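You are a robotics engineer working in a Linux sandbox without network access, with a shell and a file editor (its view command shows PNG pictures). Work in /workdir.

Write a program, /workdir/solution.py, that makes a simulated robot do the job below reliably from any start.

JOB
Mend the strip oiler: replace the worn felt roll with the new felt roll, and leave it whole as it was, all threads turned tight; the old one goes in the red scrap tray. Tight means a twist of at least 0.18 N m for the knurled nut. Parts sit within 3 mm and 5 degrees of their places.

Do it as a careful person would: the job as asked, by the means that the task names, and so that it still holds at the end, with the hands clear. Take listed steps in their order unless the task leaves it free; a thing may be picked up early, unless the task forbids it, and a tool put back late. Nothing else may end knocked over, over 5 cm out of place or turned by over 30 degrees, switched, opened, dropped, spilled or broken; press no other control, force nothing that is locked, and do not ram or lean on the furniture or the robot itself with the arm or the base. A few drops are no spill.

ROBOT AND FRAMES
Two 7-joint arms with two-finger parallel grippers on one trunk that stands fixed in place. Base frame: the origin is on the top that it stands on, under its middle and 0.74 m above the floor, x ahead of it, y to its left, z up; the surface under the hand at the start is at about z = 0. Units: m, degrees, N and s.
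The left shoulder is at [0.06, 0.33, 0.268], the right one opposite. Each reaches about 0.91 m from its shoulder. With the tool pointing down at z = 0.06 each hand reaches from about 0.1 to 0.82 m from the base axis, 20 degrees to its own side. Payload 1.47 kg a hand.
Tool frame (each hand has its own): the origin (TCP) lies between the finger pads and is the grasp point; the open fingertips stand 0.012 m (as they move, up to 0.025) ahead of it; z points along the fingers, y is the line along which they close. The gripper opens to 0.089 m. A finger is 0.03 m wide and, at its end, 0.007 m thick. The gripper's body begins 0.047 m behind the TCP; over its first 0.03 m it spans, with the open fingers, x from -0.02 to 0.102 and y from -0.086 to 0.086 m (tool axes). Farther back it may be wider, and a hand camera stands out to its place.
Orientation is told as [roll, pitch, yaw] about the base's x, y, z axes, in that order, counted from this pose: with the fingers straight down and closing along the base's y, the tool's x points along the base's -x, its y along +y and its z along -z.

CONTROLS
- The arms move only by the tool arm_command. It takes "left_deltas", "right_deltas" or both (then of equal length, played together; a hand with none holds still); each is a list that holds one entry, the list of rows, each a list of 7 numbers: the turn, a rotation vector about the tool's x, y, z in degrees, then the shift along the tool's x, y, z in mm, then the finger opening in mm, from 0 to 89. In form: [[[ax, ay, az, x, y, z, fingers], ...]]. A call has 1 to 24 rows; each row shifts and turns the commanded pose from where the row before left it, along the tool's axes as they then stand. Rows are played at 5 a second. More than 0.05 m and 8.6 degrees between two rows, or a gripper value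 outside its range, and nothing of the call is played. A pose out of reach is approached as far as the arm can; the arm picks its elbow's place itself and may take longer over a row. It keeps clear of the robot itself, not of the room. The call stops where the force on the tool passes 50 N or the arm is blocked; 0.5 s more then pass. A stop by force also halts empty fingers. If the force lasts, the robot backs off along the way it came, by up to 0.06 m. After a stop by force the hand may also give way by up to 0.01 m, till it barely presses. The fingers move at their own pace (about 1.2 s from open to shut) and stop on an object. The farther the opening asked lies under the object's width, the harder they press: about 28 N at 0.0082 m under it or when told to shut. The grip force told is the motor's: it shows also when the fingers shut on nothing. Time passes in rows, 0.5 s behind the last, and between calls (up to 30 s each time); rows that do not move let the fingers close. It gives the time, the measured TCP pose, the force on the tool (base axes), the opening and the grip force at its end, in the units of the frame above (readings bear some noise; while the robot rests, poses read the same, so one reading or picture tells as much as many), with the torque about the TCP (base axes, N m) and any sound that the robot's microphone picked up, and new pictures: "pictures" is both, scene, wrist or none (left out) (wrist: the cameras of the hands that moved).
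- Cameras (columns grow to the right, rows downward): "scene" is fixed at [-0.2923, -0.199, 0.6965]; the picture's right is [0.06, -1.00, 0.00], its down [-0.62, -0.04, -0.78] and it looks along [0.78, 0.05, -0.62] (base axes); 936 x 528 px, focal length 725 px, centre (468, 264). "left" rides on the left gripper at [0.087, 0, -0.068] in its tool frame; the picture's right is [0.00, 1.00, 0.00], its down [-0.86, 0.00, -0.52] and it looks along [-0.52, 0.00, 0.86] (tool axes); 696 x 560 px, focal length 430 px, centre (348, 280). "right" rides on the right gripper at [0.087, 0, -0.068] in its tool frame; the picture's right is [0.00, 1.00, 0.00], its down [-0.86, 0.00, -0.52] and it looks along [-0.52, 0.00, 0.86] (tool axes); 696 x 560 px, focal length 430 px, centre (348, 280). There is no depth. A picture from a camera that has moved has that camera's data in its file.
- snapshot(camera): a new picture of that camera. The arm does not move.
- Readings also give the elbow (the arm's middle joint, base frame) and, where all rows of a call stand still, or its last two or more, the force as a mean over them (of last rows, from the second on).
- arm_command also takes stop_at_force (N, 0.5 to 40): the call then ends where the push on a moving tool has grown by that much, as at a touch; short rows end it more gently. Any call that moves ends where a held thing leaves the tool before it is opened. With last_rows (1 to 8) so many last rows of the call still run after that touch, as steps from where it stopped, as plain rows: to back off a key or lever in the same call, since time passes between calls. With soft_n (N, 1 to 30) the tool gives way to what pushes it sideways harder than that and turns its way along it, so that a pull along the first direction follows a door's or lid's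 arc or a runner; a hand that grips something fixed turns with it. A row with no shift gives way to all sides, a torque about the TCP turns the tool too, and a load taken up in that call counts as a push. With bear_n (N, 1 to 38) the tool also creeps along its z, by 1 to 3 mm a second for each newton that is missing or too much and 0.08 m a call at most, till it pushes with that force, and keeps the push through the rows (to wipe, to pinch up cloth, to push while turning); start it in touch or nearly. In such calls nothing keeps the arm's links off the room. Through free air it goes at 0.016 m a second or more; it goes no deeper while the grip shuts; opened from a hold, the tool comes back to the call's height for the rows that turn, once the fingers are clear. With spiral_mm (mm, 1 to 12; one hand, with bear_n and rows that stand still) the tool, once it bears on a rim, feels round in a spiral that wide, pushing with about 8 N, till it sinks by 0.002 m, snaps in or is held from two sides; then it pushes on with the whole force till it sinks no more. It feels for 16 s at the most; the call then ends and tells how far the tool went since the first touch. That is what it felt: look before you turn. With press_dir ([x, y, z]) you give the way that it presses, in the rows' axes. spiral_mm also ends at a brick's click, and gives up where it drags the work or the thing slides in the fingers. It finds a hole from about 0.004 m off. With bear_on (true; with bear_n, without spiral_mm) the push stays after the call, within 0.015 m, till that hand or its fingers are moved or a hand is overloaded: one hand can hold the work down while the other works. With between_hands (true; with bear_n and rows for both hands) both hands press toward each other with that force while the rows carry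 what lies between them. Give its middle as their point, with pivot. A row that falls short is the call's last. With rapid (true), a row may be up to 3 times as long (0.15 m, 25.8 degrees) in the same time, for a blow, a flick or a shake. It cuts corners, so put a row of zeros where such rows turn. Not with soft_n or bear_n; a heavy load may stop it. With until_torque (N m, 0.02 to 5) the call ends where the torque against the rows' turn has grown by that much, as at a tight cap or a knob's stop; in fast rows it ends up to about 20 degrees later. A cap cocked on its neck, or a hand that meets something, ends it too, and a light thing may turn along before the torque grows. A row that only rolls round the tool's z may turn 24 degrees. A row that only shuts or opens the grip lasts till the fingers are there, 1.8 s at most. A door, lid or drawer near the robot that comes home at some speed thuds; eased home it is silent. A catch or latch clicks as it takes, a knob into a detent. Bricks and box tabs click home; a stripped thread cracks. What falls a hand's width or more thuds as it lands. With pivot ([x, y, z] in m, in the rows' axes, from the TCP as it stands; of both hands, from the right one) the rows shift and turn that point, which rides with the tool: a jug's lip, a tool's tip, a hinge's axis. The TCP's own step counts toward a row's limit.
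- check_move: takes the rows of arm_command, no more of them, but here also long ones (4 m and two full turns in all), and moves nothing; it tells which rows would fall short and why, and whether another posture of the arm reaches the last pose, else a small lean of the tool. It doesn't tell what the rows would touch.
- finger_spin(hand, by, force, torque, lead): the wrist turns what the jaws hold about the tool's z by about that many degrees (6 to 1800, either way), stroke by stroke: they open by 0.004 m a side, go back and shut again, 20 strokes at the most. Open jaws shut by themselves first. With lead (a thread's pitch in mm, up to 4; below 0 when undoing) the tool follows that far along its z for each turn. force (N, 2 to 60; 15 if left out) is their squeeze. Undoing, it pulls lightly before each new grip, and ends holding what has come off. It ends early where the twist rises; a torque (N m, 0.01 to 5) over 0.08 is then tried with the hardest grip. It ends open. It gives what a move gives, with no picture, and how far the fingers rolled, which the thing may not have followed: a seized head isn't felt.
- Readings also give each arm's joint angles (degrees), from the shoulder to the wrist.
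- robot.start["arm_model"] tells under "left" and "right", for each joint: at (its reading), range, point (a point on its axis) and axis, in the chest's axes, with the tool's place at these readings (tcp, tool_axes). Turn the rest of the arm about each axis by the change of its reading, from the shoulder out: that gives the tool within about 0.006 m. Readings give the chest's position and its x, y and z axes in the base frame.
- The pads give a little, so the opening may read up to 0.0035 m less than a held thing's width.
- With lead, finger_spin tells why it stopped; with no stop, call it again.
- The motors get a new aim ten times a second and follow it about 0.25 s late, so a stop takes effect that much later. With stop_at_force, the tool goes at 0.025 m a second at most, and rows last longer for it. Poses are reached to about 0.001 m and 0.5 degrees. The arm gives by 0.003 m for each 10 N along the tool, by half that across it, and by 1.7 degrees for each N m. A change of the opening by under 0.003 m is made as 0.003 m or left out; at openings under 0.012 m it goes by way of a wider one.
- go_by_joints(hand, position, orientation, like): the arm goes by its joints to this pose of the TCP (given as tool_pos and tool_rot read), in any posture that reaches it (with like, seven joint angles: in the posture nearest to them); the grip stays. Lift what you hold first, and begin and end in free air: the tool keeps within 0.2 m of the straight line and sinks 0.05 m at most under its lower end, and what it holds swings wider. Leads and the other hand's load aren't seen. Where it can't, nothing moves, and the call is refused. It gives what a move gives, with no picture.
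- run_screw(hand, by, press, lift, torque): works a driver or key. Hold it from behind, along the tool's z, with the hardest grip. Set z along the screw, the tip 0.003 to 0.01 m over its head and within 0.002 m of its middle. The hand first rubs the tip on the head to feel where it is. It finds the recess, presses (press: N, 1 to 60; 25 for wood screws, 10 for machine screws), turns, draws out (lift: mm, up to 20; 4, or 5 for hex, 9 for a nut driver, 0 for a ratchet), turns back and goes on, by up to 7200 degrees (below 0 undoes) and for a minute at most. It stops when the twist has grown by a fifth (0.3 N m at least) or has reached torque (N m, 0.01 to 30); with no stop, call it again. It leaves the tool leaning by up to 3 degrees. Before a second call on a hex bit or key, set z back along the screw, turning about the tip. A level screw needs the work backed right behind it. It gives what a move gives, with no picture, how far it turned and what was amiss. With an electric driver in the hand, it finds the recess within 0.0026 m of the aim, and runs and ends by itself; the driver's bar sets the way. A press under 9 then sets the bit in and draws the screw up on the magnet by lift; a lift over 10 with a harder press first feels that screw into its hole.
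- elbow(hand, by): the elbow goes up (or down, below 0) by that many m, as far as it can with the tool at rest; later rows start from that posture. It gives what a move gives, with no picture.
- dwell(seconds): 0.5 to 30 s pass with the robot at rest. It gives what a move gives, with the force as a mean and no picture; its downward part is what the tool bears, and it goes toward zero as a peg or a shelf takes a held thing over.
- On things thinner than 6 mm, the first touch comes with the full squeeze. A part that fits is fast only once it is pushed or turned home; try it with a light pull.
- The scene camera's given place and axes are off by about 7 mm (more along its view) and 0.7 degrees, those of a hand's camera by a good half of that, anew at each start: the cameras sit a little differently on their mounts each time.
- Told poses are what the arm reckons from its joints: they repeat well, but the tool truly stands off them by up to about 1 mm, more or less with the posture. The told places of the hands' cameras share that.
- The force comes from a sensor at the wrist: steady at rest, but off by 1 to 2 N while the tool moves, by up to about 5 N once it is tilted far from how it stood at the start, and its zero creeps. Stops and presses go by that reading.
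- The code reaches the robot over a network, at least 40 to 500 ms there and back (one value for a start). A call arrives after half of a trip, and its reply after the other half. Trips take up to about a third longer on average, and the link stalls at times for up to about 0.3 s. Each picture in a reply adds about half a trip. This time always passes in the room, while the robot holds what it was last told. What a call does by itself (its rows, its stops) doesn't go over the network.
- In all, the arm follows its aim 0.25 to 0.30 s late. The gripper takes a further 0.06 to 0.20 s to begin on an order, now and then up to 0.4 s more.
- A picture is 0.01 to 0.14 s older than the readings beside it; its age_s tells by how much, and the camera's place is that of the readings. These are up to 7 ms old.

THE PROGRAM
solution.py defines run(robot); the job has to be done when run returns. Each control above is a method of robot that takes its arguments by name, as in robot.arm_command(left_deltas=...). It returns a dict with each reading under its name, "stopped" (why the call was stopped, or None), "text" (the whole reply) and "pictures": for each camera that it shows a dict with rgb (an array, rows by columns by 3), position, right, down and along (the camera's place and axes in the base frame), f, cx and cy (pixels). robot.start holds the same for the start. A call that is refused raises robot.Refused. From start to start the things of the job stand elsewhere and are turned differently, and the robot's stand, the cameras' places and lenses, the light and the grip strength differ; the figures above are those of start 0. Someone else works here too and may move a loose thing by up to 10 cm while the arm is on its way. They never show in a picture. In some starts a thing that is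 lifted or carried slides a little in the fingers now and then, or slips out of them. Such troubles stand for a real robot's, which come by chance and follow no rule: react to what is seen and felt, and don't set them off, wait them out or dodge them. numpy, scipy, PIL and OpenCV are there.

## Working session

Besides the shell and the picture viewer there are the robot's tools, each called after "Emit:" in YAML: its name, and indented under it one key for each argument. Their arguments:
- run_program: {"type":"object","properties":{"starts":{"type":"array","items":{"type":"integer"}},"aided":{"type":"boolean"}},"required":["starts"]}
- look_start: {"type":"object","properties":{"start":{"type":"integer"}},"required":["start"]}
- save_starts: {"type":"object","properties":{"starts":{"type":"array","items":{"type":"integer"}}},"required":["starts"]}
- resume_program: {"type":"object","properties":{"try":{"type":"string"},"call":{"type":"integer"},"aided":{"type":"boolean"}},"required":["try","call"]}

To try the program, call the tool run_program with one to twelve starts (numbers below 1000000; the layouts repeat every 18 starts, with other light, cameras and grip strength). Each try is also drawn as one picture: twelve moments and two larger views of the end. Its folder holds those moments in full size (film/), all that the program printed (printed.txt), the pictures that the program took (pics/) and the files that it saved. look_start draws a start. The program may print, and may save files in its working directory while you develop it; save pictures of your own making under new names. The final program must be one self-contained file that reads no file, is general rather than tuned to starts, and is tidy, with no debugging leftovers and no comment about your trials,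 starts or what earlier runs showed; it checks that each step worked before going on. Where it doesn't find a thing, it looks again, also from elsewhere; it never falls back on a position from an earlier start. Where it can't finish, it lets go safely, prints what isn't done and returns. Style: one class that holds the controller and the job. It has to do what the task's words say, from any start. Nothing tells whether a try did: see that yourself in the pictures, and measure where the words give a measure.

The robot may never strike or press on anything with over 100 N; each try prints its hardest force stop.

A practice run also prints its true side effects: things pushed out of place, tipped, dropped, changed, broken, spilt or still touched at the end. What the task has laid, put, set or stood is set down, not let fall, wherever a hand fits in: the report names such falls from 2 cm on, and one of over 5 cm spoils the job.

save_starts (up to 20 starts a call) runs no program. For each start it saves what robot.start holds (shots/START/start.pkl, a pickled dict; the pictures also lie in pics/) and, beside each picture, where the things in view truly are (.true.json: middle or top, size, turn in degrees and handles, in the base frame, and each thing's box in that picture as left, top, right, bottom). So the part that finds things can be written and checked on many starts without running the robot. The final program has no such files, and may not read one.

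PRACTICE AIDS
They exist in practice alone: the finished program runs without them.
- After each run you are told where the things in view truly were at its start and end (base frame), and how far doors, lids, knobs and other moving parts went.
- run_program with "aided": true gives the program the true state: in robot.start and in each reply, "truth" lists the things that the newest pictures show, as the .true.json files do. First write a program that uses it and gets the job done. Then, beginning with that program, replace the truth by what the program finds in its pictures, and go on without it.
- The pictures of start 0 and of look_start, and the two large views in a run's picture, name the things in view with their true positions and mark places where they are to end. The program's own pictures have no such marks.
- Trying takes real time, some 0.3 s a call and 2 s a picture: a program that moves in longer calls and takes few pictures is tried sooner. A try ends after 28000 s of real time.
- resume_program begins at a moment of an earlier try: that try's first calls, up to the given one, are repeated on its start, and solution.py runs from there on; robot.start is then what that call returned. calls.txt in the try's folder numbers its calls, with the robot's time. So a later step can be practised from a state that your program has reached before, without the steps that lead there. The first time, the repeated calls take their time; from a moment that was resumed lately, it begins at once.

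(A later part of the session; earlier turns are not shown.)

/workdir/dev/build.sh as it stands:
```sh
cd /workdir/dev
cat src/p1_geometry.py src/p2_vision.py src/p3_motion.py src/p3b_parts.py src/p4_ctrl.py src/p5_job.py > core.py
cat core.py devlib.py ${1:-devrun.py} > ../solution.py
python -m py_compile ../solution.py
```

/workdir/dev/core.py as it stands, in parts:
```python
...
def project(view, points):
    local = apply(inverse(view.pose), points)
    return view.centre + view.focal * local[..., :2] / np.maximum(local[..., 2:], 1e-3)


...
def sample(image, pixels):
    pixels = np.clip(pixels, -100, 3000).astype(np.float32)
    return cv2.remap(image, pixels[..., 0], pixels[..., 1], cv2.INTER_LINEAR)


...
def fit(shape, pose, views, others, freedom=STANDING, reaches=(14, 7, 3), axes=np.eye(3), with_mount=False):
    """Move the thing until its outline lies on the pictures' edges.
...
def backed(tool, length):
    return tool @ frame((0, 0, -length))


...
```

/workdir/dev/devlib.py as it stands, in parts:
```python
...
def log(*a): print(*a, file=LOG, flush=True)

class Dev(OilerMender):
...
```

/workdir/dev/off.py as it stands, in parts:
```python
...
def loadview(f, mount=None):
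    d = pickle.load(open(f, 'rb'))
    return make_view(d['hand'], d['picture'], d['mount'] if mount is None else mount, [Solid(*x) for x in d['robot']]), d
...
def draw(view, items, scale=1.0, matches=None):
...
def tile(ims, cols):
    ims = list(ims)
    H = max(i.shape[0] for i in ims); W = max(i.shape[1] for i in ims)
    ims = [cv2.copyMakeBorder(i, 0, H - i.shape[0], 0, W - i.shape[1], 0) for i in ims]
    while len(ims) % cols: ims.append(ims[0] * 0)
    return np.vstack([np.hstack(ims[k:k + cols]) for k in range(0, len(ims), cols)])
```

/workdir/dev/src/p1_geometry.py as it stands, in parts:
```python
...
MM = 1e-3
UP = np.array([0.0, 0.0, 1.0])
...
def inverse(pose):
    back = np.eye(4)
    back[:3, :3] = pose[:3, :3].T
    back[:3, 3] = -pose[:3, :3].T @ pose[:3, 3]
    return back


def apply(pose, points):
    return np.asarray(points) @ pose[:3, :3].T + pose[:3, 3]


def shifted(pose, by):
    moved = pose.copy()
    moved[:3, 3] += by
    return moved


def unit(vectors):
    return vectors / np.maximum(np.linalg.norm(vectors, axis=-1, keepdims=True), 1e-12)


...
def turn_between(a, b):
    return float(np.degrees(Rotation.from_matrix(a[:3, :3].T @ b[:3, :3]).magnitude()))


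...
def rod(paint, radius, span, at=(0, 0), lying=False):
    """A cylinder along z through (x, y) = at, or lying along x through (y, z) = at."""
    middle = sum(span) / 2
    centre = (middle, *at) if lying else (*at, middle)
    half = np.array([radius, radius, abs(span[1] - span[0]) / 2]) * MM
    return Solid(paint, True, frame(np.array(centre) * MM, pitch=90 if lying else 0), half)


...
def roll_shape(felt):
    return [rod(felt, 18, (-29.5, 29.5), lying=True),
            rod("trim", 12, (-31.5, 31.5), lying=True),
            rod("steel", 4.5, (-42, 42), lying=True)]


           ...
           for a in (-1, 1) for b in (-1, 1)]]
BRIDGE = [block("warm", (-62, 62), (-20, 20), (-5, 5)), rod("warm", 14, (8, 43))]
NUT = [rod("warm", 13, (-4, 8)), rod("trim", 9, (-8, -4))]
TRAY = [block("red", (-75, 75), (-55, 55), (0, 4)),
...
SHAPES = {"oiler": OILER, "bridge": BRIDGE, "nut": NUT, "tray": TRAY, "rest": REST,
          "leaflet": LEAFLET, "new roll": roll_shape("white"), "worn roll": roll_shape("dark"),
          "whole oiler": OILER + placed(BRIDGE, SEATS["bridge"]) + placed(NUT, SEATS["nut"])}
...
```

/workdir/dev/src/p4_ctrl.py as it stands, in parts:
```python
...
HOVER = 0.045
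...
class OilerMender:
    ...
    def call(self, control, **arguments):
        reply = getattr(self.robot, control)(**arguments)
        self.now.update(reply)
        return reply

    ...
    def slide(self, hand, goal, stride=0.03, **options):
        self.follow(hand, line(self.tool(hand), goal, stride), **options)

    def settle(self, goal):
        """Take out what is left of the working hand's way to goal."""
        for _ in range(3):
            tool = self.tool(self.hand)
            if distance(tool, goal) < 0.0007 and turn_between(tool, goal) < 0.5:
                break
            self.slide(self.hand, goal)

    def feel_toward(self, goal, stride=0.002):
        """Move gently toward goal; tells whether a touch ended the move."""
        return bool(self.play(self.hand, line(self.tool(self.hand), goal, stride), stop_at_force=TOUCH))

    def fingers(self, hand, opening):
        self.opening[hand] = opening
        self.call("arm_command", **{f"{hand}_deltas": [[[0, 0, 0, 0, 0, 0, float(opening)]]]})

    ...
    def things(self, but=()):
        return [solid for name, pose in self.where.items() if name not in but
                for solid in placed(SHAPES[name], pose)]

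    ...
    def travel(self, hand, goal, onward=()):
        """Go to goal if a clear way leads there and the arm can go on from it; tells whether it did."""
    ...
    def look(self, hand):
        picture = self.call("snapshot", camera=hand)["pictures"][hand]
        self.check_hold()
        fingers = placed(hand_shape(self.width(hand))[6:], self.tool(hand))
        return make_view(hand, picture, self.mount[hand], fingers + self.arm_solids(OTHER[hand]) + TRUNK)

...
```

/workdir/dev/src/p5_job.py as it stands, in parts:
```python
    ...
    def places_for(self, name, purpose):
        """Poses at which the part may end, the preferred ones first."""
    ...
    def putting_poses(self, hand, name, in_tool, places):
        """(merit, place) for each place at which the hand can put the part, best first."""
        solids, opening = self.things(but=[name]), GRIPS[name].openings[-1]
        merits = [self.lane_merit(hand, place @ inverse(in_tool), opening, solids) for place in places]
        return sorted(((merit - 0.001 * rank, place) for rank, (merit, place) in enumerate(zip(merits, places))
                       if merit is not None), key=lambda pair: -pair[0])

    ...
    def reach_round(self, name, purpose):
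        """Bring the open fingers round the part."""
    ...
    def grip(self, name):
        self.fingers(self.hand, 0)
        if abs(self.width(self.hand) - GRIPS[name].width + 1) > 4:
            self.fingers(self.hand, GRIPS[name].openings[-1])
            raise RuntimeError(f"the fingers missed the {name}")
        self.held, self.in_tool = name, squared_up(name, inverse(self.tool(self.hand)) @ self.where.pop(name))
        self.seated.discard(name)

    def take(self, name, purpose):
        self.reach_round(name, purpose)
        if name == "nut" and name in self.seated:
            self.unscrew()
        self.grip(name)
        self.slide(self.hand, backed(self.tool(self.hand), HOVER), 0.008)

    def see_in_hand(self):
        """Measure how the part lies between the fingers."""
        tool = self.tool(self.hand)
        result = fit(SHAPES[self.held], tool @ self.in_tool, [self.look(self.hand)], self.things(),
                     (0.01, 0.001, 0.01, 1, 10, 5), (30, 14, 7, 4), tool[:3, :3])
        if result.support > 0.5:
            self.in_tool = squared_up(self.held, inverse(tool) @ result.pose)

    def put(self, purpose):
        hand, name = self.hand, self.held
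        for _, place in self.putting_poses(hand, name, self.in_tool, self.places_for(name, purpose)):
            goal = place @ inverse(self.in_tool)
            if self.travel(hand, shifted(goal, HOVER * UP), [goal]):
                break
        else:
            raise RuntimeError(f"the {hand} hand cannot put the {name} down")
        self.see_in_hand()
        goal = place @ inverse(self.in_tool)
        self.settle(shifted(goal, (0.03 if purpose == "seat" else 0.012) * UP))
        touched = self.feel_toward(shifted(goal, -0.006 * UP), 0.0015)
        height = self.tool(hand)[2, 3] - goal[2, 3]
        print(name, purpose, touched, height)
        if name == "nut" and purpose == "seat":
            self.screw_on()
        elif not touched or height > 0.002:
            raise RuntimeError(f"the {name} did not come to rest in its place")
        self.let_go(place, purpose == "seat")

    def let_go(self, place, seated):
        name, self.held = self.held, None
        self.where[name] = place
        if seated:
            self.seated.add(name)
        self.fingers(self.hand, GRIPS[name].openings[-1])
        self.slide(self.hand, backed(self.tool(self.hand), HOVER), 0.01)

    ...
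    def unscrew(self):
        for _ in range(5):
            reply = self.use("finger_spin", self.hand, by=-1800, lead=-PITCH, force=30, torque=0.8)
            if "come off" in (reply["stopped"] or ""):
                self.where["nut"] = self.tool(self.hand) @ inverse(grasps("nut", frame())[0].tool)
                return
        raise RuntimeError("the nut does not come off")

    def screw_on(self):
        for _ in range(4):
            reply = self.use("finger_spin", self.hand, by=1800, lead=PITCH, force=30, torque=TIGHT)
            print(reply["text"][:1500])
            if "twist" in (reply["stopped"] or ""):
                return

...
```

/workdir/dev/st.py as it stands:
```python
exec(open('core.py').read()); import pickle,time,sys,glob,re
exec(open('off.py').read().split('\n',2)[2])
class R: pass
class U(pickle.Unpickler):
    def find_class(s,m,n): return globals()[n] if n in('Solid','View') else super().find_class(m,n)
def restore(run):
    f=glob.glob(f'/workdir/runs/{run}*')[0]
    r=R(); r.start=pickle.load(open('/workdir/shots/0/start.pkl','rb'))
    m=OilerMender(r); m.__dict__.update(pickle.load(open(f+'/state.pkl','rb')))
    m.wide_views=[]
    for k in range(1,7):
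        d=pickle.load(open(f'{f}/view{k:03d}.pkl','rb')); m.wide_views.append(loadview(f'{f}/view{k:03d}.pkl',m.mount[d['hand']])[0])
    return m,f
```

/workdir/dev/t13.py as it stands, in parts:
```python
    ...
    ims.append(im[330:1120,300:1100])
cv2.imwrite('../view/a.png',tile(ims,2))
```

View /workdir/view/a.png

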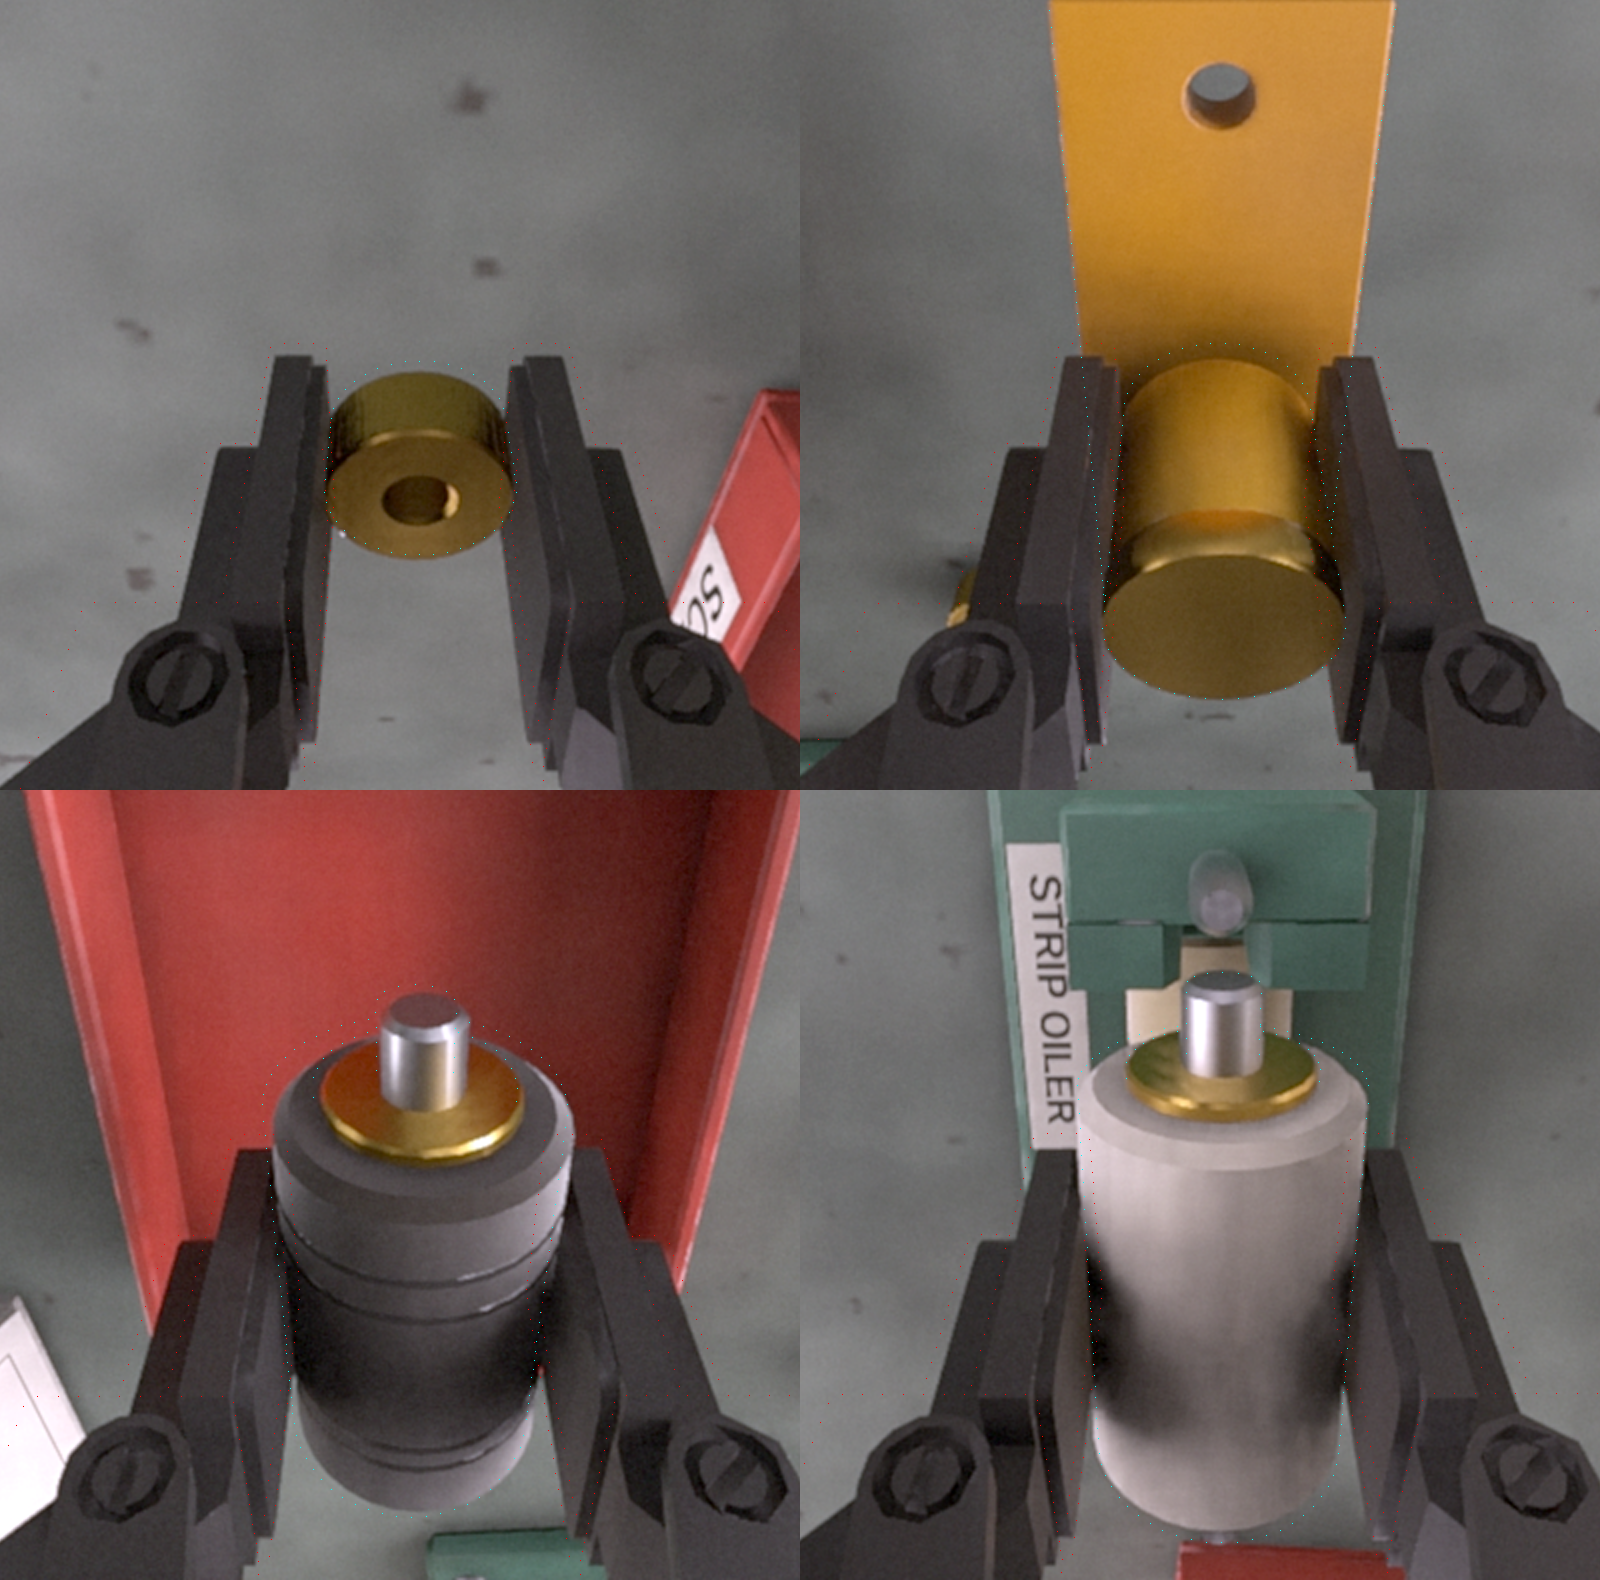

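```bash
cd /workdir/dev; cat > t14.py <<'E'
exec(open('st.py').read())
f=glob.glob('/workdir/runs/015*')[0]
def circ(ax,x,r):
    t=np.linspace(0,2*np.pi,90); c,s=r*np.cos(t),r*np.sin(t)
    return np.column_stack([x+0*t,c,s] if ax==0 else [c,s,x+0*t])*MM
def edgefit(v,P,ax,C,free):
    # C: list of (x, r, angle range mask fn); fit params by gradient snapping
    g=cv2.GaussianBlur(np.log(v.colour+.05),(0,0),.7)
    out=[]
    for x,r,a0,a1 in C:
        t=np.radians(np.linspace(a0,a1,40))
        def pts(q):
            c,s=q[1]*np.cos(t),q[1]*np.sin(t)
            return apply(P,np.column_stack([q[0]+0*t,c,s] if ax==0 else [c,s,q[0]+0*t])*MM)
        best=None
        for dx in np.arange(-3,3.01,.1):
            for dr in np.arange(-1.5,1.51,.1):
                u=project(v,pts((x+dx,r+dr))); n=unit(np.gradient(u,axis=0))[:,::-1]*[1,-1]
                e=np.sqrt(np.linalg.norm(sample(g,(u+.7*n)[None])-sample(g,(u-.7*n)[None]),axis=-1)).mean()
                if best is None or e>best[0]: best=(e,x+dx,r+dr)
        out.append(best+(project(v,pts(best[1:])),)); print((x,r),np.round(best,2))
    return out
ims=[]
for k,ax,C in ((13,0,[(-27,18,-10,190),(-30,15,20,160),(-32,12,-60,240),(-42,3.6,0,360),(27,18,25,155)]),
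               (18,0,[(-27,18,-10,190),(-30,15,20,160),(-32,12,-60,240),(-42,3.6,0,360),(27,18,25,155)]),
               (11,2,[(8,13,0,360),(8,4,0,360),(-3,13,110,250)]),
               (12,2,[(43,14,0,360),(5,14,120,240)])):
    v,d=loadview(f'{f}/view{k:03d}.pkl'); P=d['tool']@d['in_tool']; print(k,d['held'],d['in_tool'][:3,3].round(4), d['in_tool'][:3,0].round(2))
    im=draw(v,[],3)
    for e,x,r,u in edgefit(v,P,ax,C,None):
        for p in (u+.5)*3-.5: cv2.circle(im,tuple(np.round(p).astype(int)),1,(255,255,0),-1)
    ims.append(im[730:1650,840:1440])
cv2.imwrite('../view/a.png',tile(ims,4))
E
python t14.py
```

```text
13 worn roll [ 0.0005 -0.0006  0.0148] [-1. -0.  0.]
(-27, 18) [  0.55 -26.9   19.  ]
(-30, 15) [  0.72 -31.1   13.5 ]
(-32, 12) [  0.67 -29.6   11.2 ]
(-42, 3.6) [  0.44 -40.9    3.4 ]
(27, 18) [ 0.49 30.   16.7 ]
18 new roll [-0.0004  0.0001  0.0146] [-0.99  0.   -0.17]
(-27, 18) [  0.45 -27.5   18.2 ]
(-30, 15) [  0.51 -30.8   13.5 ]
(-32, 12) [  0.77 -31.9   11.3 ]
(-42, 3.6) [  0.75 -42.5    3.8 ]
(27, 18) [ 0.55 26.4  18.7 ]
11 nut [-0.0001  0.      0.0208] [-1.  0.  0.]
(8, 13) [ 0.73  9.4  12.2 ]
(8, 4) [1.03 9.5  5.  ]
(-3, 13) [ 0.92 -2.   12.7 ]
12 bridge [-0.0001  0.0003  0.0353] [-1.  0.  0.]
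(43, 14) [ 0.8 43.1 13.9]
(5, 14) [ 0.39  8.   12.5 ]
```

View /workdir/view/a.png

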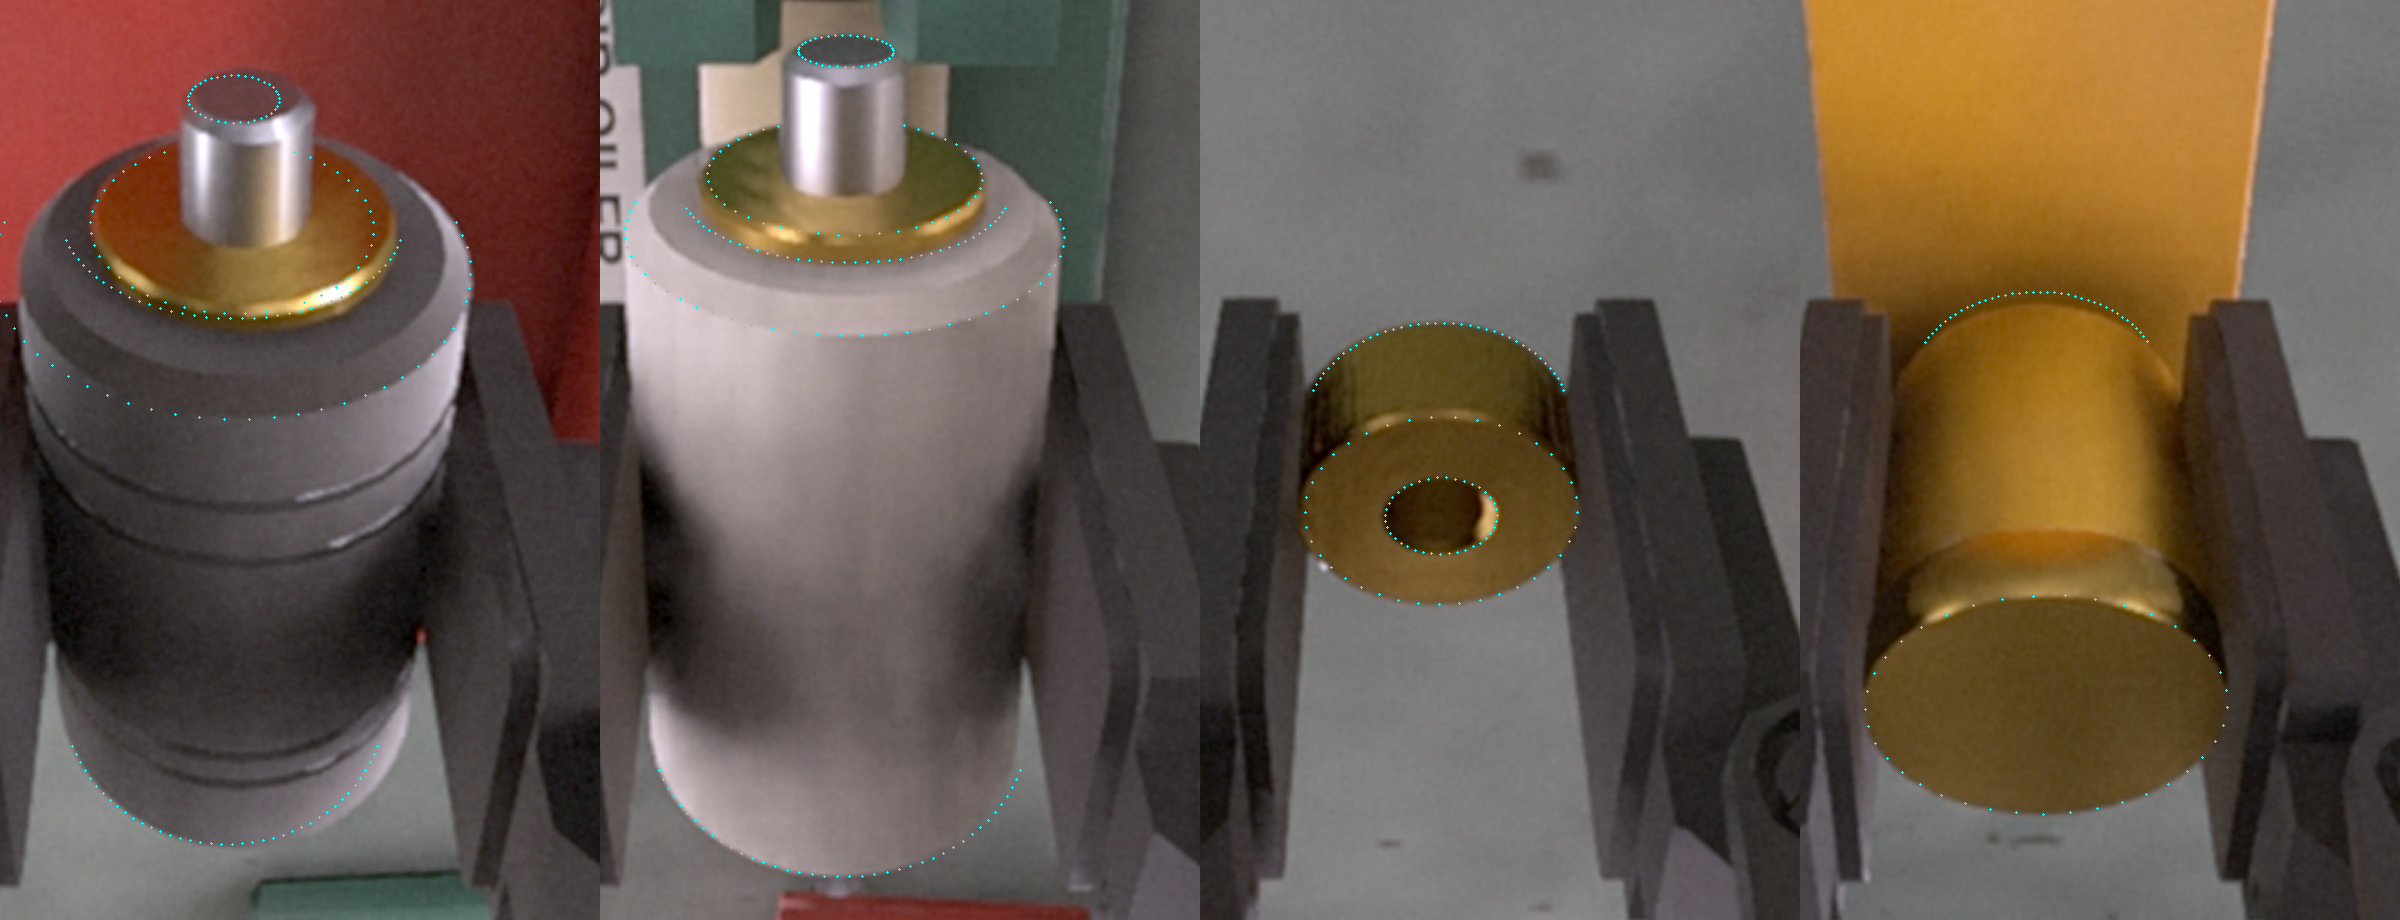

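```bash
cd /workdir/dev; python - <<'E'
s=open('src/p1_geometry.py').read()
s=s.replace('''    return [rod(felt, 18, (-29.5, 29.5), lying=True),
            rod("trim", 12, (-31.5, 31.5), lying=True),
            rod("steel", 4.5, (-42, 42), lying=True)]''','''    return [rod(felt, 18, (-27, 27), lying=True), rod(felt, 15.7, (-30, 30), lying=True),
            *[rod("warm", 11.8, (30 * a, 31.8 * a), lying=True) for a in (-1, 1)],
            rod("steel", 4.8, (-42, 42), lying=True)]''')
s=s.replace('''NUT = [rod("warm", 13, (-4, 8)), rod("trim", 9, (-8, -4))]''','''NUT = [rod("warm", 12.8, (-3, 8)), rod("trim", 9, (-8, -3))]''')
s=s.replace('''rod("warm", 14, (8, 43))]''','''rod("warm", 14, (5, 43))]''')
open('src/p1_geometry.py','w').write(s)
s=open('src/p5_job.py').read()
a=s.index("    def take(self"); b=s.index("    def let_go")
s=s[:a]+'''    def take(self, name, purpose):
        self.reach_round(name, purpose)
        if name == "nut" and name in self.seated:
            self.unscrew()
        self.grip(name)
        self.first_seen = self.see_in_hand()
        self.slide(self.hand, backed(self.tool(self.hand), HOVER), 0.008)

    def see_in_hand(self):
        """The part's pose in the tool as the camera shows it, or None."""
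        tool = self.tool(self.hand)
        result = fit(SHAPES[self.held], tool @ self.in_tool, [self.look(self.hand)], self.things(),
                     (0.005, 0.001, 0.005, 1, 5, 2), (20, 10, 5, 3), tool[:3, :3])
        return inverse(tool) @ result.pose if result.support > 0.4 else None

    def put(self, purpose):
        hand, name = self.hand, self.held
        for _, place in self.putting_poses(hand, name, self.in_tool, self.places_for(name, purpose)):
            goal = place @ inverse(self.in_tool)
            if self.travel(hand, shifted(goal, HOVER * UP), [goal]):
                break
        else:
            raise RuntimeError(f"the {hand} hand cannot put the {name} down")
        seen = self.see_in_hand()
        if seen is not None and self.first_seen is not None:
            log("   INHAND", name, ((seen[:3, 3] - self.first_seen[:3, 3]) * 1e3).round(1), turn_between(seen, self.first_seen))
        self.settle(shifted(goal, HOVER * UP))
        touched = self.feel_toward(shifted(goal, -0.006 * UP), 0.0022)
        height = self.tool(hand)[2, 3] - goal[2, 3]
        print(name, purpose, touched, round(height, 4))
        if name == "nut" and purpose == "seat":
            self.screw_on()
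        elif not touched or height > 0.002:
            raise RuntimeError(f"the {name} did not come to rest in its place")
        self.let_go(place, purpose == "seat")

'''+s[b:]
open('src/p5_job.py','w').write(s)
E
sed -i 's/print(reply\["text"\]\[:1500\])/log(reply["text"][:1500])/' src/p5_job.py; sh build.sh
```

```text
(no output)
```

Emit:
run_program:
  starts: [0]
  aided: true

```text
start 0: the program ran to its end; ended at 702 s after 203 calls; force stops 0; side effects: none; picture: runs/016_start0/film.png
truly, at the start (base frame, m): new felt roll middle [0.257, 0.056, 0.018], turned -131.0 degrees; oiler bridge middle [0.284, -0.087, 0.114], turned -45.0 degrees; knurled nut middle [0.32, -0.122, 0.108], turned -45.0 degrees; worn felt roll middle [0.284, -0.087, 0.069], turned -45.0 degrees; scrap top [0.513, -0.261, 0.004], turned -50.0 degrees; leaflet middle [0.454, 0.081, 0.133], turned -45.0 degrees; red scrap tray middle [0.513, -0.261, 0.015], turned -50.0 degrees; roll rest middle [0.115, 0.055, 0.017], turned -45.0 degrees
truly, at the end (base frame, m): new felt roll middle [0.284, -0.086, 0.069], turned -45.0 degrees; oiler bridge middle [0.284, -0.086, 0.114], turned -45.0 degrees; knurled nut middle [0.32, -0.122, 0.108], turned -105.0 degrees; worn felt roll middle [0.512, -0.26, 0.022], turned 130.0 degrees; scrap top [0.513, -0.261, 0.004], turned -50.0 degrees
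nut bench True 0.0004
bridge bench True 0.0003
worn roll tray True -0.0
new roll seat True 0.0005
bridge seat True 0.0002
nut seat True 0.0077
```

```bash
cd /workdir/dev; grep -A2 "see_in_hand" ../runs/016_start0/log.txt | grep fit | cut -c1-200; grep INHAND ../runs/016_start0/log.txt;  sed -n '/take nut seat/,$p' ../runs/016_start0/log.txt | sed 's/ q \[[-0-9, ]*\] / /' | grep -v "^left_\|^right_\|^chest" | tail -42 | cut -c1-330
```

```text
      fit nut v1 sup 0.93 n43 at [ 319.1 -122.8  119.6] yaw 66.0 moved [-0.  -0.1 -0.8] [ 0.5 -0.4  0.1]
      fit nut v1 sup 0.94 n67 at [ 343.1 -266.9   52.6] yaw -45.7 moved [-0.4  0.5 -0.6] [0.  0.4 0. ]
      fit bridge v1 sup 0.92 n158 at [284.3 -87.4  95.3] yaw -45.4 moved [ 0.  -0.4  0.3] [-0.4 -0.4 -0. ]
      fit bridge v1 sup 0.87 n172 at [ 384.4 -386.3   49.7] yaw 134.6 moved [-0.1  0.1 -0.2] [ 0.   0.1 -0.3]
      fit worn roll v1 sup 0.56 n87 at [282.2 -86.2  68.2] yaw 132.8 moved [-2.   0.9 -0.8] [-0.5 -0.3 -1.8]
      fit worn roll v1 sup 0.58 n183 at [ 513.2 -261.    66.2] yaw -50.5 moved [ 0.2  0.3 -0.2] [ 0.4  0.3 -0.1]
      fit new roll v1 sup 0.65 n176 at [256.7  55.6  18.2] yaw -130.8 moved [0.1 0.3 0.1] [ 1.  -0.8  0. ]
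      fit new roll v1 sup 0.69 n159 at [283.8 -86.9 113.8] yaw -45.6 moved [-0.4 -0.3 -0.9] [ 0.9  0.6 -0.3]
      fit bridge v1 sup 0.88 n170 at [ 384.7 -386.5    5. ] yaw 134.0 moved [-0.2 -0.1 -0. ] [-0.  -0.1 -0. ]
      fit bridge v1 sup 0.95 n169 at [283.6 -87.6 139.8] yaw -45.7 moved [-0.   0.2  0. ] [-1.2 -0.7 -0.4]
      fit nut v1 sup 0.91 n57 at [ 344.5 -267.4    7.9] yaw -173.5 moved [-0.1 -0.1 -0.1] [-0.3  1.9  0. ]
      fit nut v1 sup 0.95 n19 at [ 317.9 -121.7  152.6] yaw 134.6 moved [-0.8  0.3 -0.8] [ 0.  -0.4  0. ]
   INHAND nut [ 0.5  0.1 -0.2] 0.9402904074249087
   INHAND bridge [0.2 0.2 0.4] 0.5232219661465439
   INHAND worn roll [ 2.2 -0.4 -0.6] 1.636245356035899
   INHAND new roll [-0.5 -0.4  0.9] 0.4038567523457428
   INHAND bridge [ 0.2 -0.1 -0. ] 1.5303164631766804
   INHAND nut [-0.7  0.3  0.7] 2.2647026406149036
   .181 t485.2 arm_co r n4  [0.3446, -0.2674, 0.0746] [0.2, -0.2, -173.5] F [0.4, -0.6, -0.5] M [0.11, 0.05, 0.01] w 0.0376 0.2  
   .182 view 32
      fit nut v1 sup 0.98 n52 at [ 345.1 -267.4    8. ] yaw -174.7 moved [ 0.5 -0.1  0. ] [ 0.   0.  -1.2]
   .183 t486.3 arm_co r n1  [0.3445, -0.2674, 0.0743] [0.2, -0.1, -173.5] F [-0.2, -0.4, -0.3] M [0.07, -0.02, 0.01] w 0.0376 0.0  
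   .184 t489.3 arm_co r n12 {'stop_at_force': 4.0} [0.3444, -0.2674, 0.028] [0.2, -0.2, -173.5] F [0.4, -0.3, 0.0] M [0.07, 0.06, 0.02] w 0.0376 0.0  
   .185 t490.2 arm_co r n1  [0.3445, -0.2674, 0.0282] [0.2, -0.1, -173.5] F [0.3, -0.5, -0.1] M [0.11, 0.05, 0.01] w 0.0376 0.0  
>> grip nut
   .186 t491.6 arm_co r n1  [0.3445, -0.2675, 0.0285] [-0.3, -0.1, -173.5] F [0.1, -0.4, -0.5] M [0.07, 0.04, 0.01] w 0.0257 28.0  
>> see_in_hand
   .187 view 33
      fit nut v1 sup 0.91 n57 at [ 344.5 -267.4    7.9] yaw -173.5 moved [-0.1 -0.1 -0.1] [-0.3  1.9  0. ]
   .188 t493.8 arm_co r n6  [0.3446, -0.2676, 0.074] [-0.3, -0.1, -173.5] F [0.3, -0.5, -1.0] M [0.1, 0.05, 0.0] w 0.0257 28.3  
>> put seat
   .190 t495.4 arm_co r n4  [0.344, -0.2685, 0.1738] [-0.4, -0.1, -173.5] F [0.2, -0.2, -1.0] M [0.06, 0.02, 0.0] w 0.0257 27.8  
   .191 t497.7 arm_co r n8  [0.3184, -0.1221, 0.1739] [-0.6, 0.0, 134.6] F [0.1, 0.3, -1.1] M [0.03, 0.02, 0.02] w 0.0257 28.3  
>> see_in_hand
   .192 view 34
      fit nut v1 sup 0.95 n19 at [ 317.9 -121.7  152.6] yaw 134.6 moved [-0.8  0.3 -0.8] [ 0.  -0.4  0. ]
   INHAND nut [-0.7  0.3  0.7] 2.2647026406149036
   .193 t498.9 arm_co r n1  [0.3184, -0.1232, 0.1737] [-0.7, -0.2, 134.8] F [0.1, -0.5, -1.1] M [0.1, 0.01, 0.0] w 0.0257 27.8  
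   .194 t499.8 arm_co r n1  [0.3196, -0.1232, 0.1733] [0.1, -0.2, 134.8] F [0.2, -0.5, -0.6] M [0.09, 0.04, 0.0] w 0.0257 27.9  
   .195 t500.6 arm_co r n1  [0.3197, -0.1229, 0.1736] [0.0, -0.2, 134.8] F [0.0, -0.5, -0.8] M [0.09, 0.01, 0.0] w 0.0257 27.8  
   .196 t505.2 arm_co r n24 {'stop_at_force': 4.0} [0.3196, -0.1232, 0.1362] [-0.3, -0.2, 134.5] F [-0.2, -0.6, 0.2] M [0.08, -0.01, 0.01] w 0.0257 27.5 stopped in row 20 (right hand): the force on the tool changed by as much as was asked; the commanded pose now lies on the row's li {'stopped in row 20 (right hand)': "the force 
>> screw_on
   .197 t569.5 finger r n {'by': 1800, 'lead': 1.25, 'force': 30, 'torque': 0.3} [0.3193, -0.1227, 0.1331] [-0.6, -0.4, 13.5] F [-0.1, -0.6, -0.2] M [0.12, -0.01, 0.02] w 0.0388 0.0  {'fingers rolled': 1020.0, 'strokes': 7}
time_s: 569.5
fingers rolled: 1020.0
strokes: 7
   .198 t632.9 finger r n {'by': 1800, 'lead': 1.25, 'force': 30, 'torque': 0.3} [0.3191, -0.1227, 0.1295] [-0.4, 0.0, 12.8] F [0.0, -0.4, 0.0] M [0.08, -0.01, 0.01] w 0.0388 0.2  {'fingers rolled': 900.0, 'strokes': 6}
time_s: 632.9
fingers rolled: 900.0
strokes: 6
   .199 t693.9 finger r n {'by': 1800, 'lead': 1.25, 'force': 30, 'torque': 0.3} [0.3195, -0.1224, 0.1278] [0.4, -0.6, -94.5] F [0.3, -0.9, -0.7] M [0.14, 0.04, 0.0] w 0.0388 0.1 the twist at the wrist rose to the torque asked for {'fingers rolled': 437.0, 'strokes': 7}
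time_s: 693.9
fingers rolled: 437.0
strokes: 7
stopped: the twist at the wrist rose to the torque asked for
>> let_go True
   .200 t694.8 arm_co r n1  [0.3195, -0.1224, 0.1278] [0.4, -0.6, -94.5] F [0.3, -0.8, -0.8] M [0.13, 0.05, 0.0] w 0.0388 0.1  
   .201 t696.4 arm_co r n5  [0.3189, -0.1216, 0.1727] [0.4, -0.6, -94.5] F [0.5, -0.5, -0.6] M [0.09, 0.08, 0.0] w 0.0388 0.1  
   .202 t698.8 arm_co r n8  [0.3184, -0.121, 0.4106] [0.4, -0.6, -94.5] F [0.5, -0.6, -0.6] M [0.1, 0.06, 0.01] w 0.0388 0.0  
   .203 t702.0 arm_co r n13  [0.3324, -0.4571, 0.4105] [-0.1, 0.0, -158.2] F [0.3, -0.4, -0.4] M [0.06, 0.04, 0.01] w 0.0388 0.0  
```

View /workdir/runs/016_start0/film.png

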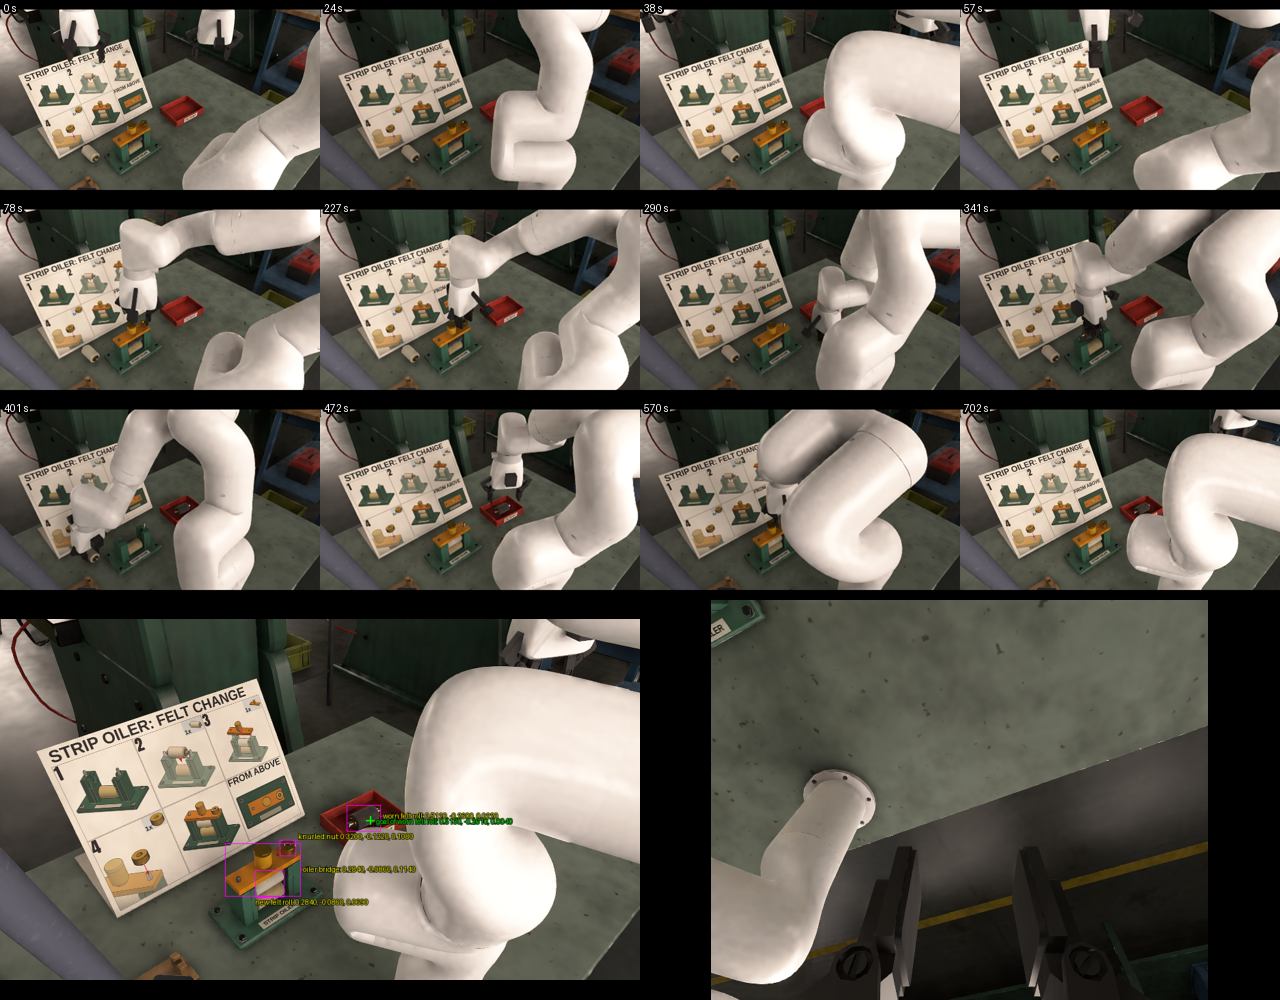

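```bash
cd /workdir/dev; grep "^   .196" ../runs/016_start0/log.txt | cut -c220-700; cat > exp.py <<'E'

def run(robot):
    m = Dev(robot); h='right'; m.hand=h
    m.fingers(h,0)
    for k in range(26):
        r=m.call('arm_command',right_deltas=[[[0,0,2.0,0,0,0,0],[0,0,0,0,0,0,0],[0,0,0,0,0,0,0]]])
        print(k,r['right_tool_rot'][2],r['right_moment'][2],r['right_ft_force'][2],r['stopped'] or '',r.get('sound',''),end=' | ')
    m.fingers(h,38)
    r=m.call('snapshot',camera='right'); print([t for t in r['truth'] if 'nut' in t['name']])
E
sh build.sh exp.py
```

```text
e force on the tool changed by as much as was asked; the commanded pose now lies on the row's li {'stopped in row 20 (right hand)': "the force on the tool changed by as much as was asked; the commanded pose now lies on the row's line, as far along as the tool got"}
```

Emit:
resume_program:
  try: "016_start0"
  call: 199
  aided: true

```text
start 0: the program ran to its end; ended at 729 s after 29 calls; force stops 0; side effects: none; picture: runs/017_start0/film.png
truly, at the start (base frame, m): new felt roll middle [0.257, 0.056, 0.018], turned -131.0 degrees; oiler bridge middle [0.284, -0.087, 0.114], turned -45.0 degrees; knurled nut middle [0.32, -0.122, 0.108], turned -45.0 degrees; worn felt roll middle [0.284, -0.087, 0.069], turned -45.0 degrees; scrap top [0.513, -0.261, 0.004], turned -50.0 degrees; leaflet middle [0.454, 0.081, 0.133], turned -45.0 degrees; red scrap tray middle [0.513, -0.261, 0.015], turned -50.0 degrees; roll rest middle [0.115, 0.055, 0.017], turned -45.0 degrees
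truly, at the end (base frame, m): new felt roll middle [0.284, -0.086, 0.069], turned -45.0 degrees; oiler bridge middle [0.284, -0.086, 0.114], turned -45.0 degrees; knurled nut middle [0.32, -0.122, 0.108], turned -107.0 degrees; worn felt roll middle [0.512, -0.26, 0.022], turned 130.0 degrees; scrap top [0.513, -0.261, 0.004], turned -50.0 degrees; leaflet middle [0.454, 0.081, 0.133], turned -45.0 degrees; red scrap tray middle [0.513, -0.261, 0.015], turned -50.0 degrees; roll rest middle [0.115, 0.055, 0.017], turned -45.0 degrees
0 -96.1 0.29 -0.2   | 1 -97.8 0.3 -0.4   | 2 -100.0 0.18 0.1   | 3 -102.0 0.18 0.0   | 4 -104.3 0.24 -0.4   | 5 -106.2 0.01 -0.3   | 6 -108.1 0.12 0.4   | 7 -110.3 0.05 -0.5   | 8 -112.3 0.08 -0.1   | 9 -114.2 0.09 -0.1   | 10 -116.1 0.11 0.0   | 11 -117.9 0.17 -0.6   | 12 -120.1 0.24 -0.3   | 13 -121.9 0.09 -0.1   | 14 -124.3 0.08 -0.5   | 15 -126.1 0.26 -0.2   | 16 -128.2 0.23 0.2   | 17 -130.0 0.04 -0.6   | 18 -132.2 0.18 -0.4   | 19 -134.2 0.13 0.0   | 20 -136.2 0.05 -0.3   | 21 -138.1 0.14 -0.3   | 22 -139.9 0.13 -0.1   | 23 -142.0 0.04 -0.4   | 24 -144.0 0.32 0.2   | 25 -145.9 0.26 -0.5   | [{'name': 'knurled nut', 'centre': [0.32, -0.122, 0.108], 'size': [0.026, 0.026, 0.016], 'yaw': -107.0, 'tilt': 0, 'foot_top_z': [0.1, 0.116]}]
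```

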